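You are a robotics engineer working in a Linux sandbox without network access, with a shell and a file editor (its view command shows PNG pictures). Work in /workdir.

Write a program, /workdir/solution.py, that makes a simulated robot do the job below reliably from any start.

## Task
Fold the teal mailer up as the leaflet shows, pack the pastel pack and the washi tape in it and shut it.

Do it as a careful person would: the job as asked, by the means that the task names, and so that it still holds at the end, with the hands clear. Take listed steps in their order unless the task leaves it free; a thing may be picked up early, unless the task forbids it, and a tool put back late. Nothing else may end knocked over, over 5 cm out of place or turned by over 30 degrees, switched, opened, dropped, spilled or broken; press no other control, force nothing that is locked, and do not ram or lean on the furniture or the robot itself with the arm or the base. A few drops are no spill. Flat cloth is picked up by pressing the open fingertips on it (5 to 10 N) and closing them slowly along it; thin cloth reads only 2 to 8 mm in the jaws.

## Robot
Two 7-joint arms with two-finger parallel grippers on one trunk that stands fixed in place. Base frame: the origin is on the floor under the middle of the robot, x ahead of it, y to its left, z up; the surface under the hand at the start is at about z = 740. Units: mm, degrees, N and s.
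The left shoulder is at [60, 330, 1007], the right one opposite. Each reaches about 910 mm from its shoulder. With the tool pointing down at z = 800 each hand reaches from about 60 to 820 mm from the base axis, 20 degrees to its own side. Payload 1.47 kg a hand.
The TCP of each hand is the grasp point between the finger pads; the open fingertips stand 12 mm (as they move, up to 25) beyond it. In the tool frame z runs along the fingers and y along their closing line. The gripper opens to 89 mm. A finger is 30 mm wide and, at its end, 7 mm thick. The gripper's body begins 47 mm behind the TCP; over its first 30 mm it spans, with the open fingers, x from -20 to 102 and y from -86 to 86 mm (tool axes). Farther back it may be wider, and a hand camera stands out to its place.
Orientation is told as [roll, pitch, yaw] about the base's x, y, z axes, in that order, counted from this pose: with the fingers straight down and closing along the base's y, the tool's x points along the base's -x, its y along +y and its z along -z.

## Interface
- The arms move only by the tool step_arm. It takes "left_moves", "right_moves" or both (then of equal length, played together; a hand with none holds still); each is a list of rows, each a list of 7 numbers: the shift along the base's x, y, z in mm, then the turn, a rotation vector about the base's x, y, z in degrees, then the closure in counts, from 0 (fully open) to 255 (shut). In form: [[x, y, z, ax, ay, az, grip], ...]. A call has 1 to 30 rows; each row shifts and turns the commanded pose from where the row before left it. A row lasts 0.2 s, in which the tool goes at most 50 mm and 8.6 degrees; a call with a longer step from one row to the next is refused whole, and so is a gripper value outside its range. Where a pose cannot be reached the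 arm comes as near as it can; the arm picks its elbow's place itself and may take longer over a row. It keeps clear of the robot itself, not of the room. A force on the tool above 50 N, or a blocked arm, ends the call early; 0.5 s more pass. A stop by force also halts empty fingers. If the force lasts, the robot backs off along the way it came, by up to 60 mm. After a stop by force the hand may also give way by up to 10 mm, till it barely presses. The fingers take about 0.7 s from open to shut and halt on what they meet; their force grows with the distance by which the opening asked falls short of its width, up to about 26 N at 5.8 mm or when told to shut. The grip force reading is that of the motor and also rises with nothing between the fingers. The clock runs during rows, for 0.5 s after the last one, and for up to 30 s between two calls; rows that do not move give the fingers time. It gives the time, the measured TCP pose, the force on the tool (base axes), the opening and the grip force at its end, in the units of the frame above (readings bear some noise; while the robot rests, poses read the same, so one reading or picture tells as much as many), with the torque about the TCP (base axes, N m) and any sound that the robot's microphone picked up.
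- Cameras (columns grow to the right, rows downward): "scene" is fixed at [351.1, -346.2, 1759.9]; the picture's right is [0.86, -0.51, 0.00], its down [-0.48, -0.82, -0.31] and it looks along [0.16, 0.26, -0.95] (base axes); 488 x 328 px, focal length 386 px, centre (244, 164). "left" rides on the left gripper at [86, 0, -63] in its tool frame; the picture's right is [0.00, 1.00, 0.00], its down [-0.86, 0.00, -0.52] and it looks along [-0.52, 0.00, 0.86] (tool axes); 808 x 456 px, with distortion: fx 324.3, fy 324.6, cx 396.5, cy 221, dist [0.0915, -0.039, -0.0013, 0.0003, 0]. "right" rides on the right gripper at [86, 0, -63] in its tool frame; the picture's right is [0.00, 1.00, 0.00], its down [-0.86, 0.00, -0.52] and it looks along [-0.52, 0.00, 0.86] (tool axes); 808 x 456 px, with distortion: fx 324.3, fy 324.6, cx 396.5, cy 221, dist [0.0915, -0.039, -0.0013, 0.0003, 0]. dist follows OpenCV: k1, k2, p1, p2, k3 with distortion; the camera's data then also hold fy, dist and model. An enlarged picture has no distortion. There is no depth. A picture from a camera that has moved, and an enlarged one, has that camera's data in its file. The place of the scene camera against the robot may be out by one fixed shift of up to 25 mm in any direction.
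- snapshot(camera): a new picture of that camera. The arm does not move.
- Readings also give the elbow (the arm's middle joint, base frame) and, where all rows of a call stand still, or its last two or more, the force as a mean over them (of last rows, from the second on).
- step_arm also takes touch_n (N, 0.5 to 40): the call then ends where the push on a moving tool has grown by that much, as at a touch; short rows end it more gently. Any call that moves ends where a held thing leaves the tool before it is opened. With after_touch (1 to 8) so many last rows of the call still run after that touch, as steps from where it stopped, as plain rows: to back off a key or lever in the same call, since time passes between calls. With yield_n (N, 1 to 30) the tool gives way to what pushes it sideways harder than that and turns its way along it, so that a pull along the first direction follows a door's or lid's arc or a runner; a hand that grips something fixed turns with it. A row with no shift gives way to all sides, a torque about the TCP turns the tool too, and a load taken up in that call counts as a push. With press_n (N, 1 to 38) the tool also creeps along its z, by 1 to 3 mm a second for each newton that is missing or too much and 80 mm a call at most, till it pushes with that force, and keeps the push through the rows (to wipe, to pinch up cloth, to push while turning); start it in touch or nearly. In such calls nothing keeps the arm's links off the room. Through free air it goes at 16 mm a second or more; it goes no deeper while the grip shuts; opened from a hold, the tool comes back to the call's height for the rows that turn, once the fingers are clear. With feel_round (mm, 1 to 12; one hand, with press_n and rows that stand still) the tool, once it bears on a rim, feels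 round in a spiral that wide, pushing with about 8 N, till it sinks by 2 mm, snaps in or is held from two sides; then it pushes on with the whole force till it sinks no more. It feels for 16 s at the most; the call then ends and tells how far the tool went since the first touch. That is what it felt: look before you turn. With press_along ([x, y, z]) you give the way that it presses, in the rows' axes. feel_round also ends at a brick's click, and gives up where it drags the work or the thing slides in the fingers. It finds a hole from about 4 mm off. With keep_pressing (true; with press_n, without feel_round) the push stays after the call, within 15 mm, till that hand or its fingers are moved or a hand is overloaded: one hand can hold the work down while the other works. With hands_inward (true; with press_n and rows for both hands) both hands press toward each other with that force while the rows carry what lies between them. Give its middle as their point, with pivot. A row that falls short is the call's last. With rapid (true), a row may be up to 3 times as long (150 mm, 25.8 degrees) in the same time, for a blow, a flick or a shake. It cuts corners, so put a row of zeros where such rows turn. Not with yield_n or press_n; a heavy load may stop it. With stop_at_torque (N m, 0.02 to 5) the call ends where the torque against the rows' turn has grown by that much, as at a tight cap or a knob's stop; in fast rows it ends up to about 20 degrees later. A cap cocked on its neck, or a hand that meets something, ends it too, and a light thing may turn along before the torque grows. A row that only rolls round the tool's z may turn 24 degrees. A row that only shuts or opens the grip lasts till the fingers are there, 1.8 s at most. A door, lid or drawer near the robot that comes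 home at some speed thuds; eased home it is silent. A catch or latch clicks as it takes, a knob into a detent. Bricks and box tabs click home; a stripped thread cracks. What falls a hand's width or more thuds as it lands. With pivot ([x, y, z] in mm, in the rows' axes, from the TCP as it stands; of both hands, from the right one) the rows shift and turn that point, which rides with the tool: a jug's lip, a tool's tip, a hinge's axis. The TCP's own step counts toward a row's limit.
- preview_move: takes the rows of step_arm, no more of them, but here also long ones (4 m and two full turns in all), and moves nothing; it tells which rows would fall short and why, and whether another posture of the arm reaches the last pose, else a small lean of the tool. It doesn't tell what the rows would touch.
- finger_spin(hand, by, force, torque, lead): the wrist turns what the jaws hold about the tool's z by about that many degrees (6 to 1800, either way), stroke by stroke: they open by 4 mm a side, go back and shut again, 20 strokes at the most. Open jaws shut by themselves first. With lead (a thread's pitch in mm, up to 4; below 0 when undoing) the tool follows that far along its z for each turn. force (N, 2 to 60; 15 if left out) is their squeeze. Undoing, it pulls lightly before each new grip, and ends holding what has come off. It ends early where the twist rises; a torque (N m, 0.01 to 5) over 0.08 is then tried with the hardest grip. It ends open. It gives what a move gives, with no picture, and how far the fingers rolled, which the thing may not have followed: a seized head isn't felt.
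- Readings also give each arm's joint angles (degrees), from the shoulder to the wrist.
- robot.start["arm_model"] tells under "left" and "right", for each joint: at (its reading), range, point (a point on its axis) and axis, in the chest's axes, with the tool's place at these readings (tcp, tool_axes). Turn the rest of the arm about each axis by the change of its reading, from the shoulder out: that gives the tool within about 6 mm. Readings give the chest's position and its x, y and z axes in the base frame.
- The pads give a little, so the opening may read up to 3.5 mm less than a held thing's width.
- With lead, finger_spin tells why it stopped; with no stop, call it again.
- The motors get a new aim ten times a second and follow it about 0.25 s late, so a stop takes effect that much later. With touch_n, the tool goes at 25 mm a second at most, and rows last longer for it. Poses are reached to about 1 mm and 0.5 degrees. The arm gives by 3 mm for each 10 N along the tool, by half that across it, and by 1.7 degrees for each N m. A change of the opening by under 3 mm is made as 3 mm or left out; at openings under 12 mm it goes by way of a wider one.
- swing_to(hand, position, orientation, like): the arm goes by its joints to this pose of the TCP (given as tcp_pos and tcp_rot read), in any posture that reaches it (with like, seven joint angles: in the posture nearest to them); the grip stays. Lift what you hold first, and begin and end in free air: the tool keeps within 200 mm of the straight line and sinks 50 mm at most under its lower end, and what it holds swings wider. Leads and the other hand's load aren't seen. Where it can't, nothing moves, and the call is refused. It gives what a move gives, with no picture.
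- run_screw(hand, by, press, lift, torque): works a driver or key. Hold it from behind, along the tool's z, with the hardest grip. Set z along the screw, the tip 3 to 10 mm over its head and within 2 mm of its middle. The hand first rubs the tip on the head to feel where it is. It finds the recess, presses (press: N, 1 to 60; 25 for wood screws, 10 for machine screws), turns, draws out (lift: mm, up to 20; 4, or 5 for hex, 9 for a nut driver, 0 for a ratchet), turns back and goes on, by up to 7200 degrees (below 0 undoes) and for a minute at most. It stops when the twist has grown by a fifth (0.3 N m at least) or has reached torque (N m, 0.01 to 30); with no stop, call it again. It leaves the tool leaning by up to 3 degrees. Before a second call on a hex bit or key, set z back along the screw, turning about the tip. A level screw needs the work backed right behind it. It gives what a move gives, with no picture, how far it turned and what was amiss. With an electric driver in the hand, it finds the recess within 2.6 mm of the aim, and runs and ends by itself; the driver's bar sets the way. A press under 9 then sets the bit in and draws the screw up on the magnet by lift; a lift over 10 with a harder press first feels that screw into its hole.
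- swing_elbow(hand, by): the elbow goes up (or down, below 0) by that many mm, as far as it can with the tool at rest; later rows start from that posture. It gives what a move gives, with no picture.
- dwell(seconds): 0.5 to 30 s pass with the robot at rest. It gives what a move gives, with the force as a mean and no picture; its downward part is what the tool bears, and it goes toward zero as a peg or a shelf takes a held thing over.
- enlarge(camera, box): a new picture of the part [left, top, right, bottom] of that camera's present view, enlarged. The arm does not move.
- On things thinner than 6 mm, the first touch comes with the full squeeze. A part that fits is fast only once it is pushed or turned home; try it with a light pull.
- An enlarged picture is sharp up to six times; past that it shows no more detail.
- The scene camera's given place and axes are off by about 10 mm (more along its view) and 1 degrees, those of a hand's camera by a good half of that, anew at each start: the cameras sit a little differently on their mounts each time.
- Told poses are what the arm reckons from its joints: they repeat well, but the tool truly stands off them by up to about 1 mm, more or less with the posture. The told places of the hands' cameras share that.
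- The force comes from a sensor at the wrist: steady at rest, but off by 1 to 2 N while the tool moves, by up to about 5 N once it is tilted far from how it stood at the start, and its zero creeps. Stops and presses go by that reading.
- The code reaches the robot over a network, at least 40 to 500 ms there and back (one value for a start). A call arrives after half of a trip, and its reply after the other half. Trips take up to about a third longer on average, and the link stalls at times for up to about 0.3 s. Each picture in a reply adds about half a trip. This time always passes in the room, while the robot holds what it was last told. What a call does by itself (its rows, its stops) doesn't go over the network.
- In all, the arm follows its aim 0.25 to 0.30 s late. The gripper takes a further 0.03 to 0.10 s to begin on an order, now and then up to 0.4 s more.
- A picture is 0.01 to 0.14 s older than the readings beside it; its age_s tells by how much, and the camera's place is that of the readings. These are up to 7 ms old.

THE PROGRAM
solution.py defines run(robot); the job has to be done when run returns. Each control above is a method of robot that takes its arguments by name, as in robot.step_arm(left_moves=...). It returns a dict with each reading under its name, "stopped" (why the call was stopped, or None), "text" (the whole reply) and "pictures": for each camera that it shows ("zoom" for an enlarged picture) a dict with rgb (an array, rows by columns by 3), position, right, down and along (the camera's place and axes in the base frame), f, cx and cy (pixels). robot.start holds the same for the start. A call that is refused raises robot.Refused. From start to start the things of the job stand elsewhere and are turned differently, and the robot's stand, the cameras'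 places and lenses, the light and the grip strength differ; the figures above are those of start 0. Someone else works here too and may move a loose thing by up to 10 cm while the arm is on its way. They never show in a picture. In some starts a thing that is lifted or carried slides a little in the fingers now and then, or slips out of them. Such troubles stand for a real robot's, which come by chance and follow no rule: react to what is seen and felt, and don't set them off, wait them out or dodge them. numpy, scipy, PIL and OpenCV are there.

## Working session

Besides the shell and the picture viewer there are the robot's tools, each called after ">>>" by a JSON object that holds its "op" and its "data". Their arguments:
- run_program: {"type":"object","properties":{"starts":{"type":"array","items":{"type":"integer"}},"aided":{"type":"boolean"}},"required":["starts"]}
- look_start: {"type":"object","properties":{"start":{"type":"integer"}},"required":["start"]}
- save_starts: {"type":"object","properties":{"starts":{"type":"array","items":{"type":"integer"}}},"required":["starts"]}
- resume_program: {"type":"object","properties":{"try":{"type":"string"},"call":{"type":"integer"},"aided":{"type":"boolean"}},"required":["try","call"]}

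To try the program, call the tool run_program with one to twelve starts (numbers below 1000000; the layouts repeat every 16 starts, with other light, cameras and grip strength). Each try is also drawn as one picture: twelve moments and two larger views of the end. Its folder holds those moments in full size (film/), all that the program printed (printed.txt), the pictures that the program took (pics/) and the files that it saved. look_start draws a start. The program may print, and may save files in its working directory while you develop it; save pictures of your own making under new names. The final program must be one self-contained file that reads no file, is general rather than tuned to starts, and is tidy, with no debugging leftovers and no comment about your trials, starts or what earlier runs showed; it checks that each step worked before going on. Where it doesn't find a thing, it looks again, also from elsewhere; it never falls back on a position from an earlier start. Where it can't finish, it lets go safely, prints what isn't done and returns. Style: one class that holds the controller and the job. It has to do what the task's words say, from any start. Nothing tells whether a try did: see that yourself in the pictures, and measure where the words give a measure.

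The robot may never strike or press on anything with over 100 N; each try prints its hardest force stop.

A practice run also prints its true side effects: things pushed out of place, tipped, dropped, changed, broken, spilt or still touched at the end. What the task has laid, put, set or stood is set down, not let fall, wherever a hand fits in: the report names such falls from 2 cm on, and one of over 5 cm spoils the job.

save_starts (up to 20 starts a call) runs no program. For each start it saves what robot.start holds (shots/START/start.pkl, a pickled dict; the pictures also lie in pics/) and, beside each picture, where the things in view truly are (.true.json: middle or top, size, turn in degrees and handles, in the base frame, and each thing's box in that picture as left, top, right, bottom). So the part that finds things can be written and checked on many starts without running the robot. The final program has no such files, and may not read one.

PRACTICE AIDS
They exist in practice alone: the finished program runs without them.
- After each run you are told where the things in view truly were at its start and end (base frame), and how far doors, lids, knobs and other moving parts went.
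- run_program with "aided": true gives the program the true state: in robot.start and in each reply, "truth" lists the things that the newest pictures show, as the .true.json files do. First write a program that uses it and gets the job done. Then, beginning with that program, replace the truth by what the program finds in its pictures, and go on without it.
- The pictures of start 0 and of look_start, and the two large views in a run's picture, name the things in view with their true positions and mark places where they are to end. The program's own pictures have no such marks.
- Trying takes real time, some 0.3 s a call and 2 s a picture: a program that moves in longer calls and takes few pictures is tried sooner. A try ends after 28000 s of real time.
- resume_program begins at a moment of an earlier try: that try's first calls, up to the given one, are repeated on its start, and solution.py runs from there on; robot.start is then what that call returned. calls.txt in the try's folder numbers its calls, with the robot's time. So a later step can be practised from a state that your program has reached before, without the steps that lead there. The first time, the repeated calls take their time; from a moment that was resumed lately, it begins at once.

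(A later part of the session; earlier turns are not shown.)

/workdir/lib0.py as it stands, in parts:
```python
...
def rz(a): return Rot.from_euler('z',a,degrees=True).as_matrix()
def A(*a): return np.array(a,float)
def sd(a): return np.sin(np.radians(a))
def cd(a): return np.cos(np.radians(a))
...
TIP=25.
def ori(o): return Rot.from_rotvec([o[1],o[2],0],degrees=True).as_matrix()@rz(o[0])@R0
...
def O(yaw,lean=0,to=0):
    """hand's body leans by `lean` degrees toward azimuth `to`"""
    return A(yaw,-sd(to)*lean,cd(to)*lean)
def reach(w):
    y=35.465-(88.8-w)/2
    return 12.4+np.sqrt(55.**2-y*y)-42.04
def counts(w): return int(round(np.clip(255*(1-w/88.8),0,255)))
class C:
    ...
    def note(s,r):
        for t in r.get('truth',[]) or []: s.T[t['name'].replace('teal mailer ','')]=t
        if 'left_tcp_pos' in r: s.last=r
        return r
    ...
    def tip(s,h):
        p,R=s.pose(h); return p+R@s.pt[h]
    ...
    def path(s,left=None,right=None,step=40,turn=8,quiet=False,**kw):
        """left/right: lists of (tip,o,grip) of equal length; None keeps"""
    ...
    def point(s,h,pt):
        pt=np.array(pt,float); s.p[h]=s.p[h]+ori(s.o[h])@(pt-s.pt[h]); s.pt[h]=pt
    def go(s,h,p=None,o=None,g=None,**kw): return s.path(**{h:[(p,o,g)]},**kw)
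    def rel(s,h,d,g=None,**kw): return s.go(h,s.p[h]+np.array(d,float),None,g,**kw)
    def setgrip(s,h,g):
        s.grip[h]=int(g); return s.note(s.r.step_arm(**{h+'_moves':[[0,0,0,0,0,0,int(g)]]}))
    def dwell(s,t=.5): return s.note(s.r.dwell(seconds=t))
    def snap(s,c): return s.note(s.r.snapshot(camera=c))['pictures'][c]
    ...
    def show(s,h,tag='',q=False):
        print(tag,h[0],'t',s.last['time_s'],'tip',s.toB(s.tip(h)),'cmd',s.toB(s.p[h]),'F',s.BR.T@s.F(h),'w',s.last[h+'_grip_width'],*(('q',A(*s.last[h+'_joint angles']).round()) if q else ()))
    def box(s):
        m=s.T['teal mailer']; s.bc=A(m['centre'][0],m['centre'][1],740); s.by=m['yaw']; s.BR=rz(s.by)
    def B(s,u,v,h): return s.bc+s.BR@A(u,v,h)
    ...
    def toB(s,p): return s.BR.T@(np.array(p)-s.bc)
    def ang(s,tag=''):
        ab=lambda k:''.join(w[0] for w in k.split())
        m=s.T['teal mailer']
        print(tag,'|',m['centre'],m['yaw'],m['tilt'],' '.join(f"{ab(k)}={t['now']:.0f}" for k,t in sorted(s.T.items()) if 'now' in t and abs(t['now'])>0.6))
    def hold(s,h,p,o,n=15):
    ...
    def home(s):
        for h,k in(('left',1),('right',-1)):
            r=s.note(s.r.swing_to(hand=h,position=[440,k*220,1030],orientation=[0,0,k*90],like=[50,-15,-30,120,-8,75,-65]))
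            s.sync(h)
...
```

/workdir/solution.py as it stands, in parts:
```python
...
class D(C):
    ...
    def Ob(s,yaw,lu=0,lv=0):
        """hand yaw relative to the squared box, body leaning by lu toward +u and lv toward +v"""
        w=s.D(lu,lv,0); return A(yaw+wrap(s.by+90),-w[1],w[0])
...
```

```bash
cd /workdir && cat > lib1.py <<'E'
def wrap(a,p=360): return (a+p/2)%p-p/2
SG={'left':-1,'right':1}; HAND={-1:'left',1:'right'}
class D(C):
    def setbox(s,x,y,yaw=-90): s.bc=A(x,y,740); s.by=yaw; s.BR=rz(yaw)
    def ang(s,tag=''):
        ab=lambda k:''.join(w[0] for w in k.split())
        m=s.T['teal mailer']
        print(tag,'t%.0f'%s.last['time_s'],'| d',s.toB(m['centre']).round(),'dy',wrap(m['yaw']-s.by),'tilt',m['tilt'],' '.join(f"{ab(k)}={t['now']:.0f}" for k,t in sorted(s.T.items()) if 'now' in t and abs(t['now'])>0.6))
    def feel(s,hs,depth=25,n=3):
        for h in hs:
            r=s.rel(h,(0,0,-depth),touch_n=n,step=4,quiet=True)
    def Ob(s,yaw,lu=0,lv=0):
        """hand yaw relative to the squared box, body leaning by lu toward +u and lv toward +v"""
        w=s.D(lu,lv,0); return A(yaw+wrap(s.by+90),-w[1],w[0])
    def press(s,h,u,v,yaw,lu=0,lv=0,d=7,z=2.5):
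        o=s.Ob(yaw,lu,lv); R=ori(o); p=s.B(u,v,z+15*abs(R[2,0])+5*abs(R[2,1]))
        s.point(h,(0,0,TIP)); r=p-A(60,-SG[h]*330,0); r[2]=0; r*=.4/np.linalg.norm(r)
        s.go(h,p+A(0,0,25),o,255)
        s.path(**{h:[(p+A(0,0,3),),(p-(r+A(0,0,1))*d,)]},step=8,quiet=True)
    def mv(s,h,W,**kw):
        """W: (u,v,z[,yaw,lu,lv[,grip]])"""
        return s.path(**{h:[s.wp(w) for w in W]},**kw)
    def wp(s,w): return (s.B(*w[:3]),s.Ob(*w[3:6]) if len(w)>3 and w[3] is not None else None,w[6] if len(w)>6 else None)
    def mv2(s,L,R,**kw): return s.path(left=[s.wp(w) for w in L],right=[s.wp(w) for w in R],**kw)
    def edge(s):
        h='right'; s.point(h,(0,0,TIP))
        s.path(right=[(A(245,-60,850),O(-90),255),(A(245,-60,755),)])
        r=s.rel(h,(0,0,-25),touch_n=3,step=5,quiet=True); print('down',r['stopped'])
        r=s.rel(h,(145,0,0),touch_n=4,step=5,quiet=True)
        if not r['stopped']: r=s.rel(h,(100,0,0),touch_n=4,step=5,quiet=True)
        x=s.tip(h)[0]+11; print('edge',x,r['stopped'])
        s.path(right=[(s.p[h]+A(-10,0,0),),(s.p[h]+A(-10,0,100),)]); return x
    def cage(s,xy,yaw):
        d=wrap(yaw-s.by); best=None
        for su in(1,-1):
            for sv in(1,-1):
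                c=A(su*160.5,sv*79.5,0); w=s.BR@c; a0=wrap(np.degrees(np.arctan2(w[1],w[0]))-90)
                if abs(a0)>64: continue
                a1=np.clip(a0+d,-64,64); k=(round(abs(a1-a0)),-max(abs(a0),abs(a1)))
                if best is None or k>best[0]: best=(k,c,a1-a0)
        _,c,d=best; cs={'left':c,'right':-c}; hy={}
        for h in cs:
            mid=-SG[h]*80; hy[h]=mid+wrap(s.by+90+d/2-mid,180)-d/2; s.point(h,(0,0,TIP))
        print('cage',c,d,hy)
        out={h:np.sign(cs[h])*12 for h in cs}
        s.path(**{h:[(s.B(*(cs[h]+out[h])[:2],100),O(hy[h]),255),(s.B(*(cs[h]+out[h])[:2],10),)] for h in cs})
        s.feel(cs); z={h:s.p[h][2]-740-.5 for h in cs}; print('z',z)
        s.path(**{h:[(s.B(*cs[h][:2],z[h]),)] for h in cs},step=5)
        W={h:[] for h in cs}; n=int(max(abs(d)/4,np.linalg.norm(A(*xy)-s.bc[:2])/15))+2
        for t in np.linspace(0,1,n+1)[1:]:
            m=s.bc+(A(*xy,740)-s.bc)*t
            for h in cs: W[h].append((m+rz(s.by+d*t)@cs[h]+A(0,0,z[h]),O(hy[h]+d*t)))
        s.path(**W); s.setbox(*xy,s.by+d); s.ang('moved')
        s.path(**{h:[(s.p[h]+s.D(*out[h]/4)+A(0,0,3),),(s.p[h]+s.D(*out[h]/4)+A(0,0,30),)] for h in cs}); s.ang('free')
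    def square(s,x):
        hs=('left','right')
        s.mv2(*[[(k*172,92,30,0,0,0),(k*172,92,8)] for k in(-1,1)])
        s.feel(hs); z={h:s.p[h][2]-740-.5 for h in hs}; print('z',z)
        dv=x-s.bc[0]
        s.mv2(*[[(k*160.5,88,z[HAND[k]]),(k*160.5,78.5+dv,z[HAND[k]])] for k in(-1,1)],step=6)
        s.setbox(x,s.bc[1]); s.ang('square')
        s.mv2(*[[(k*164,82,4),(k*164,82,60)] for k in(-1,1)]); s.ang()
    def front(s,X):
        h='right'; w=60; u=45; s.point(h,(0,-w/2,reach(w))); R=186.5; ln=35
        def at(th,ins,off=0): return (u,61.5-R*cd(th)+ins*sd(ln)-off,R*sd(th)-ins*cd(ln))
        s.mv2([(-50,98,60,90,-15,0)]*2,[(u,-60,90,-90,0,-10,counts(w)),(*at(0,-30,15),-90,0,-ln)])
        s.press('left',-50,98,90,-15); s.show('left')
        s.mv(h,[at(0,18,15),at(0,18,3)],step=15); s.show(h,'',1); s.ang()
        for th in (10,25,40,55):
            s.mv(h,[at(t,18+t/55*8) for t in np.linspace(th-(15 if th>10 else 10),th,4)[1:]]); s.show(h,th); s.ang()
        p=s.p[h].copy(); 
        s.point(h,(0,0,reach(2.5))); s.go(h,p+s.D(0,cd(ln),sd(ln))*1.25,None,255,step=7); s.setgrip(h,255); s.show(h,'pinched'); s.ang()
        s.rel('left',(0,0,8)); s.mv('left',[(-160,30,120,90,-15,0)])
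        s.point(h,(0,0,reach(2.5)+63.5-26))
        s.mv(h,[(u,61.5-123*cd(t),4+123*sd(t),-90,0,-ln*t/55) for t in np.linspace(50,0,8)]); s.show(h,'down'); s.ang()
        s.setbox(X,s.bc[1]); s.mv(h,[(u,-61.5,4)],step=20); s.ang('placed')
        s.setgrip(h,counts(60)); s.ang('open'); s.point(h,(0,0,TIP)); s.rel(h,(0,0,60)); s.ang('clear')
E
cat > e11.py <<'E'
def run(robot):
    c=D(robot); c.home(); x=c.edge(); c.box()
    c.cage((x+97+25,40),-90); c.square(x+97); c.snap('scene')
    c.front(490); c.snap('scene'); c.snap('left'); c.snap('right')
E
cat lib0.py lib1.py e11.py > solution.py
```

```text
(no output)
```

>>> {"op": "run_program", "data": {"starts": [6], "aided": true}}

```text
start 6: the program ran to its end; ended at 70 s after 37 calls; force stops 0; side effects: none; picture: runs/023_start6/film.png
truly, at the start (base frame, mm): teal mailer middle [578.0, 28.0, 741.0], turned -54.0 degrees; pastel pack middle [531.0, 381.0, 749.0], turned 167.0 degrees; teal mailer inside top [582.0, 30.0, 743.0], turned -54.0 degrees; washi tape middle [543.0, -285.0, 749.0], turned -82.0 degrees; teal mailer right front ear middle [577.0, -125.0, 741.0], turned to -0.0 degrees (shut 90.0, open 0.0); teal mailer right inner wall middle [697.0, -132.0, 741.0], turned to 0.0 degrees (shut 90.0, open 0.0); teal mailer right wall top middle [676.0, -105.0, 741.0], turned to 0.0 degrees (shut 90.0, open 0.0); teal mailer left inner wall middle [460.0, 189.0, 741.0], turned to 0.0 degrees (shut 90.0, open 0.0); teal mailer right outer wall middle [656.0, -77.0, 741.0], turned to 0.0 degrees (shut 90.0, open 0.0); teal mailer left wall top middle [481.0, 161.0, 741.0], turned to 0.0 degrees (shut 90.0, open 0.0); teal mailer left outer wall middle [501.0, 133.0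, 741.0], turned to 0.0 degrees (shut 90.0, open 0.0); teal mailer left back ear middle [580.0, 181.0, 741.0], turned to 0.0 degrees (shut 90.0, open 0.0); teal mailer front wall middle [504.0, -27.0, 741.0], turned to 0.0 degrees (shut 90.0, open 0.0); teal mailer left front ear middle [432.0, 72.0, 741.0], turned to -0.0 degrees (shut 90.0, open 0.0); teal mailer left lid wing middle [662.0, 227.0, 741.0], turned to 0.0 degrees (shut 90.0, open 0.0); teal mailer right back ear middle [725.0, -16.0, 741.0], turned to 0.0 degrees (shut 90.0, open 0.0)
truly, at the end (base frame, mm): teal mailer middle [516.0, 37.0, 763.0], turned -90.0 degrees; pastel pack middle [531.0, 381.0, 749.0], turned 167.0 degrees; teal mailer inside top [520.0, 37.0, 763.0], turned -90.0 degrees; washi tape middle [543.0, -285.0, 749.0], turned -82.0 degrees; teal mailer front wall middle [446.0, 37.0, 813.0], turned to 45.3 degrees (shut 90.0, open 0.0); teal mailer left front ear middle [445.0, 159.0, 813.0], turned to 0.0 degrees (shut 90.0, open 0.0); teal mailer right front ear middle [447.0, -86.0, 812.0], turned to 0.0 degrees (shut 90.0, open 0.0); teal mailer left wall top middle [515.0, 202.0, 763.0], turned to 0.0 degrees (shut 90.0, open 0.0); teal mailer left inner wall middle [515.0, 236.0, 764.0], turned to -0.0 degrees (shut 90.0, open 0.0); teal mailer left outer wall middle [515.0, 167.0, 763.0], turned to 0.0 degrees (shut 90.0, open 0.0); teal mailer right outer wall middle [517.0, -93.0, 764.0], turned to 0.7 degrees (shut 90.0, open 0.0); teal mailer right wall top middle [518.0, -128.0, 764.0], turned to 0.0 degrees (shut 90.0, open 0.0); teal mailer left back ear middle [603.0, 160.0, 742.0], turned to 0.1 degrees (shut 90.0, open 0.0); teal mailer right inner wall middle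 [518.0, -162.0, 765.0], turned to 0.0 degrees (shut 90.0, open 0.0); teal mailer back wall middle [605.0, 38.0, 742.0], turned to 20.4 degrees (shut 90.0, open 0.0); teal mailer right back ear middle [605.0, -84.0, 742.0], turned to 0.6 degrees (shut 90.0, open 0.0)
truly, parts that move: teal mailer right front ear turns from 90 (shut) to 0 (open) degrees: -0 at the start, -0 to -0 on the way, 0 at the end; teal mailer right inner wall turns from 90 (shut) to 0 (open) degrees: 0 at the start, 0 to 0 on the way, 0 at the end; teal mailer right wall top turns from 90 (shut) to 0 (open) degrees: 0 at the start, 0 to 0 on the way, 0 at the end; teal mailer left inner wall turns from 90 (shut) to 0 (open) degrees: 0 at the start, 0 to 0 on the way, -0 at the end; teal mailer right outer wall turns from 90 (shut) to 0 (open) degrees: 0 at the start, 0 to 1 on the way, 0.7 at the end; teal mailer left wall top turns from 90 (shut) to 0 (open) degrees: 0 at the start, 0 to 0.1 on the way, 0 at the end; teal mailer left outer wall turns from 90 (shut) to 0 (open) degrees: 0 at the start, 0 to 0.1 on the way, 0 at the end; teal mailer left back ear turns from 90 (shut) to 0 (open) degrees: 0 at the start, 0 to 0.1 on the way, 0.1 at the end
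down None
edge 350.0 stopped in row 21 (right hand): the force on the tool changed by as much as was asked; the commanded pose now lies on the row's line, as far along as the tool got
cage [-160.5   79.5    0. ] -36.0 {'left': np.float64(36.0), 'right': np.float64(-144.0)}
z {'left': np.float64(-1.0999619228322217), 'right': np.float64(-0.9998096145088766)}
moved t28 | d [0. 5. 2.] dy 1.0 tilt 0 
free t29 | d [0. 5. 2.] dy 1.0 tilt 0 
z {'left': np.float64(-0.999961922832199), 'right': np.float64(-0.8999619228321762)}
square t41 | d [-2.  1.  1.] dy 0.0 tilt 0 
 t42 | d [-2.  0.  2.] dy 0.0 tilt 0 
 l t 49.2 tip [-49.9  97.1   5.9] cmd [-51.2  95.5  -0.6] F [-0.1 -2.5 11.7] w 0.0
 r t 51.0 tip [  45.4 -117.6  -15.2] cmd [  45.  -117.7  -14.7] F [-0.1 -0.1  0.1] w 60.1 q [ 63.  15.  -8. 142. -85.  27.  46.]
 t51 | d [-2.  0.  2.] dy 0.0 tilt 0 
10 r t 52.4 tip [  46.1 -112.8   15.6] cmd [  45.  -111.    16.4] F [ 1.2 -2.8 -0.5] w 60.8
 t52 | d [-1.  1. 10.] dy 0.0 tilt 7 bw=7 fw=2
25 r t 53.7 tip [ 45.8 -96.8  60.6] cmd [ 45.  -95.1  61.1] F [ 0.4 -2.7 -0.4] w 60.8
 t54 | d [ 0.  6. 24.] dy 1.0 tilt 21 bw=21 fw=5
40 r t 55.1 tip [ 45.6 -68.6  99.4] cmd [ 45.  -67.7 100.4] F [-0.1 -2.3  0. ] w 60.8
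 t55 | d [ 1. 15. 39.] dy 2.0 tilt 37 bw=36 fw=5
55 r t 56.5 tip [ 44.5 -31.7 131.4] cmd [ 45.  -30.6 131.5] F [-0.1 -2.   0.2] w 60.5
 t56 | d [ 1. 27. 51.] dy 2.0 tilt 52 bw=52 fw=5
pinched r t 59.2 tip [ 44.4 -29.2 130.5] cmd [ 45.  -29.5 132.2] F [-2.2  1.5  0.1] w 3.2
 t59 | d [ 0. 27. 53.] dy 1.0 tilt 53 bw=51 fw=2 l=2
down r t 64.6 tip [ 45.  -61.7   4. ] cmd [ 45.  -61.5   4. ] F [-0.2 -0.6  1.7] w 2.9
 t65 | d [ 2. -0.  5.] dy 0.0 tilt 2 bw=22 fw=87 l=3 row=1
placed t66 | d [2. 1. 5.] dy 0.0 tilt 2 bw=22 fw=88 l=3 row=1
open t67 | d [ 3. 27. 22.] dy 1.0 tilt 19 bw=20 fw=45 l=3 row=1
clear t68 | d [ 3. 26. 23.] dy 0.0 tilt 21 bw=20 fw=45 l=3 row=1
```

```bash
cd /workdir && tail -9 runs/023_start6/calls.txt; cat > e12.py <<'E'
def run(robot):
    c=D(robot); c.setbox(490,40); h='right'; u=45; w=30
    c.press('left',-60,35,90,-15); c.show('left'); c.ang()
    c.point(h,(0,-w/2,reach(w)))
    def at(a,r=52): return (u,-61.5-r*cd(a)-1.25*sd(a),1.25+r*sd(a)-1.25*cd(a))
    c.mv(h,[(u,-63,41,-90,0,0,counts(w)),(u,-63,41),(u,-63,41),at(90)]); c.ang('90')
    a0=90
    for a1,t in ((130,0),(130,25),(150,0),(170,0),(176,0),(176,25)):
        c.mv(h,[at(a) for a in np.linspace(a0,a1,6)]); c.show(h,a1); c.ang('held')
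        if t: c.dwell(t); c.show(h,a1)
        a0=55
        c.mv(h,[at(a) for a in np.linspace(a1,a0,8)]); c.ang('free')
    c.dwell(20); c.ang('later')
E
cat lib0.py lib1.py e12.py > solution.py
```

```text
29 60.2 s step_arm
30 62.1 s step_arm
31 64.6 s step_arm
32 66.0 s step_arm
33 67.3 s step_arm
34 68.5 s step_arm
35 68.7 s snapshot
36 69.0 s snapshot
37 69.3 s snapshot
```

>>> {"op": "resume_program", "data": {"try": "runs/023_start6", "call": 32, "aided": true}}

```text
start 6: the program ran to its end; ended at 170 s after 18 calls; force stops 0; side effects: swap box is still touched; picture: runs/024_start6/film.png
truly, at the start (base frame, mm): teal mailer middle [578.0, 28.0, 741.0], turned -54.0 degrees; pastel pack middle [531.0, 381.0, 749.0], turned 167.0 degrees; teal mailer inside top [582.0, 30.0, 743.0], turned -54.0 degrees; washi tape middle [543.0, -285.0, 749.0], turned -82.0 degrees; teal mailer right front ear middle [577.0, -125.0, 741.0], turned to -0.0 degrees (shut 90.0, open 0.0); teal mailer right inner wall middle [697.0, -132.0, 741.0], turned to 0.0 degrees (shut 90.0, open 0.0); teal mailer right wall top middle [676.0, -105.0, 741.0], turned to 0.0 degrees (shut 90.0, open 0.0); teal mailer left inner wall middle [460.0, 189.0, 741.0], turned to 0.0 degrees (shut 90.0, open 0.0); teal mailer right outer wall middle [656.0, -77.0, 741.0], turned to 0.0 degrees (shut 90.0, open 0.0); teal mailer left wall top middle [481.0, 161.0, 741.0], turned to 0.0 degrees (shut 90.0, open 0.0); teal mailer left outer wall middle [501.0, 133.0, 741.0], turned to 0.0 degrees (shut 90.0, open 0.0); teal mailer left back ear middle [580.0, 181.0, 741.0], turned to 0.0 degrees (shut 90.0, open 0.0); teal mailer front wall middle [504.0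, -27.0, 741.0], turned to 0.0 degrees (shut 90.0, open 0.0); teal mailer left front ear middle [432.0, 72.0, 741.0], turned to -0.0 degrees (shut 90.0, open 0.0); teal mailer left lid wing middle [662.0, 227.0, 741.0], turned to 0.0 degrees (shut 90.0, open 0.0); teal mailer right back ear middle [725.0, -16.0, 741.0], turned to 0.0 degrees (shut 90.0, open 0.0)
truly, at the end (base frame, mm): teal mailer middle [511.0, 33.0, 741.0], turned -78.0 degrees; pastel pack middle [531.0, 381.0, 749.0], turned 167.0 degrees; teal mailer inside top [515.0, 34.0, 743.0], turned -78.0 degrees; washi tape middle [543.0, -285.0, 749.0], turned -82.0 degrees; teal mailer front wall middle [432.0, 15.0, 766.0], turned to 51.3 degrees (shut 90.0, open 0.0); teal mailer left outer wall middle [483.0, 160.0, 742.0], turned to 0.1 degrees (shut 90.0, open 0.0); teal mailer left back ear middle [573.0, 172.0, 752.0], turned to 0.0 degrees (shut 90.0, open 0.0); teal mailer back wall middle [600.0, 52.0, 752.0], turned to 19.6 degrees (shut 90.0, open 0.0); teal mailer left wall top middle [476.0, 194.0, 742.0], turned to 0.0 degrees (shut 90.0, open 0.0); teal mailer right front ear middle [459.0, -104.0, 765.0], turned to 0.0 degrees (shut 90.0, open 0.0); teal mailer left front ear middle [406.0, 135.0, 765.0], turned to 0.0 degrees (shut 90.0, open 0.0); teal mailer left inner wall middle [468.0, 227.0, 742.0], turned to -0.0 degrees (shut 90.0, open 0.0); teal mailer left lid wing middle [661.0, 179.0, 783.0], turned to 0.1 degrees (shut 90.0, open 0.0); teal mailer lid middle [684.0, 71.0, 782.0], turned to -0.3 degrees (shut 90.0, open 0.0); teal mailer right outer wall middle [539.0, -94.0, 742.0], turned to 0.0 degrees (shut 90.0, open 0.0); teal mailer right wall top middle [546.0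, -128.0, 742.0], turned to 0.0 degrees (shut 90.0, open 0.0)
truly, parts that move: teal mailer right front ear turns from 90 (shut) to 0 (open) degrees: -0 at the start, -0 to -0 on the way, 0 at the end; teal mailer right inner wall turns from 90 (shut) to 0 (open) degrees: 0 at the start, 0 to 0 on the way, 0 at the end; teal mailer right wall top turns from 90 (shut) to 0 (open) degrees: 0 at the start, 0 to 0 on the way, 0 at the end; teal mailer left inner wall turns from 90 (shut) to 0 (open) degrees: 0 at the start, 0 to 0 on the way, -0 at the end; teal mailer right outer wall turns from 90 (shut) to 0 (open) degrees: 0 at the start, 0 to 1 on the way, 0 at the end; teal mailer left wall top turns from 90 (shut) to 0 (open) degrees: 0 at the start, 0 to 0.1 on the way, 0 at the end; teal mailer left outer wall turns from 90 (shut) to 0 (open) degrees: 0 at the start, 0 to 0.3 on the way, 0.1 at the end; teal mailer left back ear turns from 90 (shut) to 0 (open) degrees: 0 at the start, 0 to 0.1 on the way, 0 at the end
 l t 70.1 tip [-61.1  35.7   6.7] cmd [-61.2  32.5  -0.6] F [ 0.4 -1.2 11.3] w 0.0
 t70 | d [ 2. -0.  3.] dy 0.0 tilt 2 bw=22 fw=88 row=1
90 t72 | d [5. 7. 3.] dy 4.0 tilt 1 bw=20 fw=80
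130 r t 73.7 tip [ 43.  -30.   44.2] cmd [ 45.  -29.   41.9] F [ 0.2 -3.5  2.9] w 30.2
held t74 | d [ 7. 14.  1.] dy 8.0 tilt 0 bw=20 fw=109
free t76 | d [ 7. 16.  1.] dy 9.0 tilt 0 bw=20 fw=55
130 r t 78.1 tip [ 45.1 -29.4  42.2] cmd [ 45.  -29.   41.9] F [ 0.4 -3.2  2.7] w 30.2
held t78 | d [ 8. 18.  1.] dy 10.0 tilt 0 bw=20 fw=106
130 r t 103.8 tip [ 45.1 -29.9  42.1] cmd [ 45.  -29.   41.9] F [ 0.8 -2.4  2.5] w 30.2
free t106 | d [ 8. 18.  1.] dy 11.0 tilt 0 bw=20 fw=55
150 r t 108.2 tip [ 44.1 -17.7  30.4] cmd [ 45.  -17.1  28.3] F [-0.2 -2.9  4.7] w 30.2
held t108 | d [ 8. 20.  1.] dy 12.0 tilt 0 bw=20 fw=125
free t110 | d [ 8. 21.  1.] dy 12.0 tilt 0 bw=20 fw=52
170 r t 112.5 tip [ 45.5 -11.1  11.3] cmd [ 45.  -10.5  11.5] F [ 1.6 -0.   0.8] w 29.9
held t112 | d [ 8. 21.  1.] dy 12.0 tilt 0 bw=20 fw=52
free t115 | d [ 8. 21.  1.] dy 12.0 tilt 0 bw=20 fw=51
176 r t 117.0 tip [45.6 -9.8  6.6] cmd [45.  -9.7  6.1] F [ 1.8 -0.3  0.7] w 29.9
held t117 | d [ 7. 21.  1.] dy 12.0 tilt 0 bw=20 fw=51
free t119 | d [ 7. 21.  1.] dy 12.0 tilt 0 bw=20 fw=51
176 r t 121.3 tip [45.4 -9.4  6.4] cmd [45.  -9.7  6.1] F [ 2.3 -0.2  1. ] w 29.9
held t121 | d [ 7. 21.  1.] dy 12.0 tilt 0 bw=20 fw=51
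176 r t 147.0 tip [ 45.2 -10.4   6.4] cmd [45.  -9.7  6.1] F [2.7 0.1 0.6] w 29.9
free t150 | d [ 7. 21.  1.] dy 12.0 tilt 0 bw=20 fw=51
later t170 | d [ 7. 21.  1.] dy 12.0 tilt 0 bw=20 fw=51
```

```bash
cd /workdir && cat >> lib1.py <<'E'
    def hold2(s,h,u,v,yaw,d=9,z=2.5,w=88.8):
        o=s.Ob(yaw); p=s.B(u,v,z)
        s.point(h,(0,0,reach(w))); r=p-A(60,-SG[h]*330,0); r[2]=0; r*=.4/np.linalg.norm(r)
        s.path(**{h:[(p+A(0,0,75),o,counts(w)),(p+A(0,0,15),)]})
        s.path(**{h:[(p+A(0,0,2),),(p-(r+A(0,0,1))*d,)]},step=7,quiet=True)
E
cat > e12.py <<'E'
def run(robot):
    c=D(robot); c.setbox(490,40); h='right'; u=35; w=60
    c.hold2('left',-115,30,0,12); c.show('left'); c.ang()
    c.point(h,(0,-w/2,reach(w)))
    def at(a,r=52): return (u,-61.5-r*cd(a)-1.25*sd(a),1.25+r*sd(a)-1.25*cd(a))
    c.mv(h,[(45,-63,41,-90,0,0,counts(w)),(45,-63,41),(45,-63,41),at(90)]); c.ang('90')
    a0=90
    for a1,t in ((130,0),(130,25),(150,0),(170,0),(176,0),(176,25)):
        c.mv(h,[at(a) for a in np.linspace(a0,a1,6)]); c.show(h,a1); c.ang('held')
        if t: c.dwell(t); c.show(h,a1)
        a0=55
        c.mv(h,[at(a) for a in np.linspace(a1,a0,8)]); c.ang('free')
    c.dwell(20); c.ang('later'); c.show('left')
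E
cat lib0.py lib1.py e12.py > solution.py
```

```text
(no output)
```

>>> {"op": "resume_program", "data": {"try": "runs/023_start6", "call": 32, "aided": true}}

```text
start 6: the program ran to its end; ended at 171 s after 18 calls; force stops 0; side effects: swap box is still touched; swap box left side is still touched; swap box left roll is still touched; picture: runs/025_start6/film.png
truly, at the start (base frame, mm): teal mailer middle [578.0, 28.0, 741.0], turned -54.0 degrees; pastel pack middle [531.0, 381.0, 749.0], turned 167.0 degrees; teal mailer inside top [582.0, 30.0, 743.0], turned -54.0 degrees; washi tape middle [543.0, -285.0, 749.0], turned -82.0 degrees; teal mailer right front ear middle [577.0, -125.0, 741.0], turned to -0.0 degrees (shut 90.0, open 0.0); teal mailer right inner wall middle [697.0, -132.0, 741.0], turned to 0.0 degrees (shut 90.0, open 0.0); teal mailer right wall top middle [676.0, -105.0, 741.0], turned to 0.0 degrees (shut 90.0, open 0.0); teal mailer left inner wall middle [460.0, 189.0, 741.0], turned to 0.0 degrees (shut 90.0, open 0.0); teal mailer right outer wall middle [656.0, -77.0, 741.0], turned to 0.0 degrees (shut 90.0, open 0.0); teal mailer left wall top middle [481.0, 161.0, 741.0], turned to 0.0 degrees (shut 90.0, open 0.0); teal mailer left outer wall middle [501.0, 133.0, 741.0], turned to 0.0 degrees (shut 90.0, open 0.0); teal mailer left back ear middle [580.0, 181.0, 741.0], turned to 0.0 degrees (shut 90.0, open 0.0); teal mailer front wall middle [504.0, -27.0, 741.0], turned to 0.0 degrees (shut 90.0, open 0.0); teal mailer left front ear middle [432.0, 72.0, 741.0], turned to -0.0 degrees (shut 90.0, open 0.0); teal mailer left lid wing middle [662.0, 227.0, 741.0], turned to 0.0 degrees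 (shut 90.0, open 0.0); teal mailer right back ear middle [725.0, -16.0, 741.0], turned to 0.0 degrees (shut 90.0, open 0.0)
truly, at the end (base frame, mm): teal mailer middle [495.0, 38.0, 741.0], turned -89.0 degrees; pastel pack middle [531.0, 381.0, 749.0], turned 167.0 degrees; teal mailer inside top [499.0, 38.0, 743.0], turned -89.0 degrees; teal mailer left outer wall middle [492.0, 168.0, 741.0], turned to -0.0 degrees (shut 90.0, open 0.0); teal mailer front wall middle [437.0, 37.0, 773.0], turned to 96.4 degrees (shut 90.0, open 0.0); teal mailer left wall top middle [491.0, 203.0, 741.0], turned to 0.2 degrees (shut 90.0, open 0.0); teal mailer left back ear middle [582.0, 162.0, 752.0], turned to 0.1 degrees (shut 90.0, open 0.0); teal mailer left inner wall middle [491.0, 237.0, 742.0], turned to 0.2 degrees (shut 90.0, open 0.0); teal mailer right front ear middle [420.0, -78.0, 774.0], turned to -44.5 degrees (shut 90.0, open 0.0); teal mailer left front ear middle [415.0, 151.0, 774.0], turned to -44.5 degrees (shut 90.0, open 0.0); teal mailer back wall middle [586.0, 40.0, 753.0], turned to 20.5 degrees (shut 90.0, open 0.0); teal mailer right outer wall middle [498.0, -92.0, 742.0], turned to 0.4 degrees (shut 90.0, open 0.0); teal mailer left lid wing middle [670.0, 152.0, 785.0], turned to 0.1 degrees (shut 90.0, open 0.0); teal mailer right wall top middle [499.0, -127.0, 742.0], turned to -0.2 degrees (shut 90.0, open 0.0); teal mailer right back ear middle [587.0, -82.0, 752.0], turned to 0.4 degrees (shut 90.0, open 0.0); teal mailer lid middle [672.0, 42.0, 784.0], turned to -0.3 degrees (shut 90.0, open 0.0)
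truly, parts that move: teal mailer right front ear turns from 90 (shut) to 0 (open) degrees: -0 at the start, -77.8 to -0 on the way, -44.5 at the end; teal mailer right inner wall turns from 90 (shut) to 0 (open) degrees: 0 at the start, 0 to 0 on the way, 0 at the end; teal mailer right wall top turns from 90 (shut) to 0 (open) degrees: 0 at the start, -0.2 to 0 on the way, -0.2 at the end; teal mailer left inner wall turns from 90 (shut) to 0 (open) degrees: 0 at the start, 0 to 0.2 on the way, 0.2 at the end; teal mailer right outer wall turns from 90 (shut) to 0 (open) degrees: 0 at the start, 0 to 1 on the way, 0.4 at the end; teal mailer left wall top turns from 90 (shut) to 0 (open) degrees: 0 at the start, 0 to 0.2 on the way, 0.2 at the end; teal mailer left outer wall turns from 90 (shut) to 0 (open) degrees: 0 at the start, -0.1 to 0.1 on the way, -0 at the end; teal mailer left back ear turns from 90 (shut) to 0 (open) degrees: 0 at the start, 0 to 0.1 on the way, 0.1 at the end
 l t 71.3 tip [-114.2   30.5    2.6] cmd [-116.7   25.5   -9.5] F [-0.7 -3.3 22.4] w 89.3
 t71 | d [ 2. -0.  2.] dy 0.0 tilt 1 bw=22 fw=88 row=1
90 t73 | d [2. 1. 2.] dy 0.0 tilt 0 bw=21 fw=87
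130 r t 74.9 tip [ 34.8 -30.1  44. ] cmd [ 35.  -29.   41.9] F [ 1.6 -3.1  3.5] w 60.8
held t75 | d [2. 1. 1.] dy 1.0 tilt 0 bw=21 fw=125
free t77 | d [2. 1. 1.] dy 1.0 tilt 0 bw=21 fw=63
130 r t 79.2 tip [ 34.5 -30.4  43.3] cmd [ 35.  -29.   41.9] F [ 1.  -3.5  3.6] w 60.8
held t79 | d [2. 1. 1.] dy 1.0 tilt 0 bw=21 fw=125
130 r t 105.0 tip [ 34.6 -30.1  43.2] cmd [ 35.  -29.   41.9] F [ 0.2 -2.6  3.2] w 60.5
free t107 | d [3. 2. 1.] dy 1.0 tilt 0 bw=21 fw=74
  off right 6.3 1.4
150 r t 109.3 tip [ 34.4 -19.   34.3] cmd [ 35.  -17.1  28.3] F [ 6.  -9.9 12.1] w 61.9
held t109 | d [2. 2. 1.] dy 1.0 tilt 0 bw=21 fw=140 lfe=-9 rfe=-9
free t112 | d [2. 2. 1.] dy 1.0 tilt 0 bw=21 fw=78
  off right 16.1 1.7
170 r t 113.7 tip [ 34.1 -12.2  27.5] cmd [ 35.  -10.5  11.5] F [ 10.1 -14.5  29.2] w 64.4
held t114 | d [2. 4. 1.] dy 1.0 tilt 0 bw=21 fw=148 lfe=-27 rfe=-27
free t116 | d [2. 4. 1.] dy 1.0 tilt 0 bw=21 fw=82 lfe=-23 rfe=-23
  off right 12.2 1.4
176 r t 118.0 tip [34.6 -9.5 18.4] cmd [35.  -9.7  6.1] F [ 5.5 -6.4 22.5] w 62.3
held t118 | d [2. 4. 1.] dy 1.0 tilt 0 bw=20 fw=160 lfe=-69 rfe=-69 row=1
free t120 | d [2. 4. 1.] dy 1.0 tilt 0 bw=20 fw=87 lfe=-36 rfe=-36 row=1
  off right 11.0 1.2
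176 r t 122.3 tip [35.5 -9.1 17.1] cmd [35.  -9.7  6.1] F [ 7.7 -8.  20.9] w 62.6
held t122 | d [2. 5. 1.] dy 1.0 tilt 0 bw=20 fw=161 lfe=-76 rfe=-76
176 r t 148.0 tip [35.4 -9.3 16.8] cmd [35.  -9.7  6.1] F [ 7.1 -7.5 20. ] w 62.6
free t150 | d [2. 5. 1.] dy 1.0 tilt 0 bw=20 fw=96 lfe=-45 rfe=-45
later t171 | d [2. 5. 1.] dy 1.0 tilt 0 bw=20 fw=96 lfe=-44 rfe=-44
 l t 171.1 tip [-115.6   32.1    0.7] cmd [-116.7   25.5   -9.5] F [-0.5  1.6 16.7] w 90.7
```

```bash
cd /workdir && cat > e12.py <<'E'
def run(robot):
    c=D(robot); c.setbox(490,40); h='right'; u=35; w=60
    c.hold2('left',-115,30,0,12); c.show('left'); c.ang()
    c.point(h,(0,-w/2,reach(w)))
    def at(a,r=52): return (u,-61.5-r*cd(a)-1.25*sd(a),1.25+r*sd(a)-1.25*cd(a))
    c.mv(h,[(45,-63,41,-90,0,0,counts(w)),(45,-63,41),(45,-63,41),at(90)]); c.ang('90')
    for a in (100,110,115,120,125):
        c.mv(h,[at(a),at(a)]); c.show(h,a); print(c.T['front wall']['now'])
    a0=125
    for a1,t in ((125,0),(125,3),(125,6),(125,12),(125,24),(125,30),(125,30)):
        c.mv(h,[at(a) for a in np.linspace(a0,a1,4)]); f=c.T['front wall']['now']
        if t: c.dwell(t)
        F=c.F(h); a0=55
        c.mv(h,[at(a) for a in np.linspace(a1,a0,5)]); print(t,f,F,c.T['front wall']['now'])
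    c.point(h,(0,w/2,reach(w)))
    for a in (65,55,45,30):
        c.mv(h,[at(a,45)]); f=c.T['front wall']['now']; c.mv(h,[at(a+40,45)]);print('back',f,c.T['front wall']['now'])
E
cat lib0.py lib1.py e12.py > solution.py
```

```text
(no output)
```

>>> {"op": "resume_program", "data": {"try": "runs/023_start6", "call": 32, "aided": true}}

```text
start 6: the program ran to its end; ended at 220 s after 36 calls; force stops 0; side effects: swap box is still touched; swap box left side is still touched; swap box left roll is still touched; picture: runs/026_start6/film.png
truly, at the start (base frame, mm): teal mailer middle [578.0, 28.0, 741.0], turned -54.0 degrees; pastel pack middle [531.0, 381.0, 749.0], turned 167.0 degrees; teal mailer inside top [582.0, 30.0, 743.0], turned -54.0 degrees; washi tape middle [543.0, -285.0, 749.0], turned -82.0 degrees; teal mailer right front ear middle [577.0, -125.0, 741.0], turned to -0.0 degrees (shut 90.0, open 0.0); teal mailer right inner wall middle [697.0, -132.0, 741.0], turned to 0.0 degrees (shut 90.0, open 0.0); teal mailer right wall top middle [676.0, -105.0, 741.0], turned to 0.0 degrees (shut 90.0, open 0.0); teal mailer left inner wall middle [460.0, 189.0, 741.0], turned to 0.0 degrees (shut 90.0, open 0.0); teal mailer right outer wall middle [656.0, -77.0, 741.0], turned to 0.0 degrees (shut 90.0, open 0.0); teal mailer left wall top middle [481.0, 161.0, 741.0], turned to 0.0 degrees (shut 90.0, open 0.0); teal mailer left outer wall middle [501.0, 133.0, 741.0], turned to 0.0 degrees (shut 90.0, open 0.0); teal mailer left back ear middle [580.0, 181.0, 741.0], turned to 0.0 degrees (shut 90.0, open 0.0); teal mailer front wall middle [504.0, -27.0, 741.0], turned to 0.0 degrees (shut 90.0, open 0.0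); teal mailer left front ear middle [432.0, 72.0, 741.0], turned to -0.0 degrees (shut 90.0, open 0.0); teal mailer left lid wing middle [662.0, 227.0, 741.0], turned to 0.0 degrees (shut 90.0, open 0.0); teal mailer right back ear middle [725.0, -16.0, 741.0], turned to 0.0 degrees (shut 90.0, open 0.0)
truly, at the end (base frame, mm): teal mailer middle [492.0, 37.0, 741.0], turned -89.0 degrees; pastel pack middle [531.0, 381.0, 749.0], turned 167.0 degrees; teal mailer inside top [496.0, 38.0, 743.0], turned -89.0 degrees; washi tape middle [543.0, -285.0, 749.0], turned -82.0 degrees; teal mailer left outer wall middle [491.0, 167.0, 741.0], turned to -0.0 degrees (shut 90.0, open 0.0); teal mailer left wall top middle [491.0, 202.0, 741.0], turned to 0.2 degrees (shut 90.0, open 0.0); teal mailer front wall middle [410.0, 37.0, 765.0], turned to 48.6 degrees (shut 90.0, open 0.0); teal mailer left back ear middle [581.0, 161.0, 752.0], turned to 0.0 degrees (shut 90.0, open 0.0); teal mailer left inner wall middle [490.0, 237.0, 742.0], turned to 0.1 degrees (shut 90.0, open 0.0); teal mailer right front ear middle [412.0, -86.0, 764.0], turned to 0.0 degrees (shut 90.0, open 0.0); teal mailer left front ear middle [410.0, 159.0, 764.0], turned to 0.0 degrees (shut 90.0, open 0.0); teal mailer back wall middle [583.0, 38.0, 753.0], turned to 20.8 degrees (shut 90.0, open 0.0); teal mailer left lid wing middle [668.0, 150.0, 786.0], turned to 0.1 degrees (shut 90.0, open 0.0); teal mailer right outer wall middle [494.0, -93.0, 742.0], turned to 0.0 degrees (shut 90.0, open 0.0); teal mailer right wall top middle [494.0, -127.0, 742.0], turned to 0.0 degrees (shut 90.0, open 0.0); teal mailer lid middle [669.0, 39.0, 785.0], turned to -0.0 degrees (shut 90.0, open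 0.0)
truly, parts that move: teal mailer right front ear turns from 90 (shut) to 0 (open) degrees: -0 at the start, -0 to -0 on the way, 0 at the end; teal mailer right inner wall turns from 90 (shut) to 0 (open) degrees: 0 at the start, 0 to 0 on the way, -0 at the end; teal mailer right wall top turns from 90 (shut) to 0 (open) degrees: 0 at the start, 0 to 0 on the way, 0 at the end; teal mailer left inner wall turns from 90 (shut) to 0 (open) degrees: 0 at the start, 0 to 0.1 on the way, 0.1 at the end; teal mailer right outer wall turns from 90 (shut) to 0 (open) degrees: 0 at the start, 0 to 1 on the way, 0 at the end; teal mailer left wall top turns from 90 (shut) to 0 (open) degrees: 0 at the start, 0 to 0.2 on the way, 0.2 at the end; teal mailer left outer wall turns from 90 (shut) to 0 (open) degrees: 0 at the start, -0.1 to 0.1 on the way, -0 at the end; teal mailer left back ear turns from 90 (shut) to 0 (open) degrees: 0 at the start, 0 to 0.1 on the way, 0 at the end
 l t 71.3 tip [-114.1   30.1    2.6] cmd [-116.7   25.5   -9.5] F [-0.2 -4.9 23.1] w 89.3
 t71 | d [2. 1. 2.] dy 0.0 tilt 1 bw=22 fw=88 row=1
90 t73 | d [2. 1. 2.] dy 0.0 tilt 0 bw=21 fw=87
100 r t 74.1 tip [ 35.2 -55.9  52.6] cmd [ 35.  -53.7  52.7] F [ 1.3 -3.4  0. ] w 60.8
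95.2
110 r t 75.3 tip [ 34.8 -47.2  50.9] cmd [ 35.  -44.9  50.5] F [ 0.3 -3.5  0.8] w 60.8
104.7
115 r t 76.4 tip [ 34.7 -42.8  49.6] cmd [ 35.  -40.7  48.9] F [ 1.2 -3.3  1.1] w 60.8
109.5
120 r t 77.6 tip [ 34.7 -38.2  48.1] cmd [ 35.  -36.6  46.9] F [ 1.2 -3.   1.6] w 60.8
114.8
125 r t 78.8 tip [ 34.6 -34.   46.1] cmd [ 35.  -32.7  44.6] F [ 0.7 -3.1  1.4] w 60.8
119.8
0 119.8 [-2.9 -0.7  1.3] 67.1
3 119.7 [-3.  -0.4  1.2] 70.4
6 119.7 [-2.1 -1.2  2. ] 70.4
12 120.3 [-1.9  1.   1.6] 70.6
24 120.0 [-1.5  0.3  2.5] 70.6
30 119.5 [-1.9  0.8  1.7] 70.6
30 119.0 [-2.1  1.   1.6] 70.6
back 58.4 58.4
back 49.5 56.3
back 41.2 56.3
back 26.1 48.6
```

```bash
cd /workdir && cat >> lib1.py <<'E'
    def up(s,h,z=100):
        s.point(h,(0,0,TIP)); p=s.tip(h); s.path(**{h:[(p+A(0,0,4),),(A(p[0],p[1],740+z),)]},quiet=True)
    def front2(s):
        h='right'; u=35; w=60
        s.hold2('left',-115,30,0,11)
        s.point(h,(0,-w/2,reach(w)))
        def at(a,r=52): return (u,-61.5-r*cd(a)-1.25*sd(a),1.25+r*sd(a)-1.25*cd(a))
        s.mv(h,[(45,-63,41,-90,0,0,counts(w)),(45,-63,41),(45,-63,41)]+[at(a) for a in (90,100,110,120,125,129)]); s.show(h); s.ang('held'); s.dwell(4)
        s.mv(h,[at(a) for a in (120,105,90,75,65)]+[(u,-95,100)]); s.ang('front done'); s.up('left')
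    def back(s):
        h='right'; s.point(h,(0,0,TIP))
        s.mv2([(-205,0,100,90,0,0,0)],[(190,190,90,0,40,0,255)])
        s.hold2('left',-205,0,90,10); s.show('left'); s.ang()
        def at(a):
            t=np.clip((a-70)/30,0,1); r=138-28*t
            return (125,61.5+r*cd(a)+1.25*sd(a)+15,1.25+r*sd(a)-37+41*t)
        s.mv(h,[(165,206,9),(125,206,9)]); s.show(h,'under',1); s.ang()
        for a0,a1 in ((20,60),(60,100),(100,130)):
            s.mv(h,[at(a) for a in np.linspace(a0,a1,6)[1:]]); s.show(h,a1); s.ang()
        s.dwell(4)
        s.mv(h,[at(a) for a in (120,105,90,75,62)]+[(190,at(62)[1],90)]); s.ang('back done')
    def ear(s,k,sv,top=140):
        h=HAND[k]; s.point(h,(0,0,TIP)); z=28
        def at(a,r=40): return (k*(95.5+r*cd(a)+6*sd(a)),sv*(70-r*sd(a)+16*np.clip(2*cd(a),-1,1)),z)
        s.mv(h,[(k*190,sv*115,75,0,k*45,0,255),(k*135,sv*115,z)]); s.ang('at ear')
        for a0,a1 in ((0,50),(50,100),(100,top)):
            s.mv(h,[at(a) for a in np.linspace(a0,a1,6)]); s.show(h,a1); s.ang()
        s.dwell(3)
        s.mv(h,[at(a) for a in np.linspace(top,60,6)]+[(k*190,at(60)[1],75)]); s.ang('ear done')
E
cat > e13.py <<'E'
def run(robot):
    c=D(robot); c.setbox(490,40)
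    c.front2(); c.back(); c.snap('scene'); c.ear(1,1); c.ear(1,-1); c.snap('scene'); c.snap('left')
E
cat lib0.py lib1.py e13.py > solution.py
```

```text
(no output)
```

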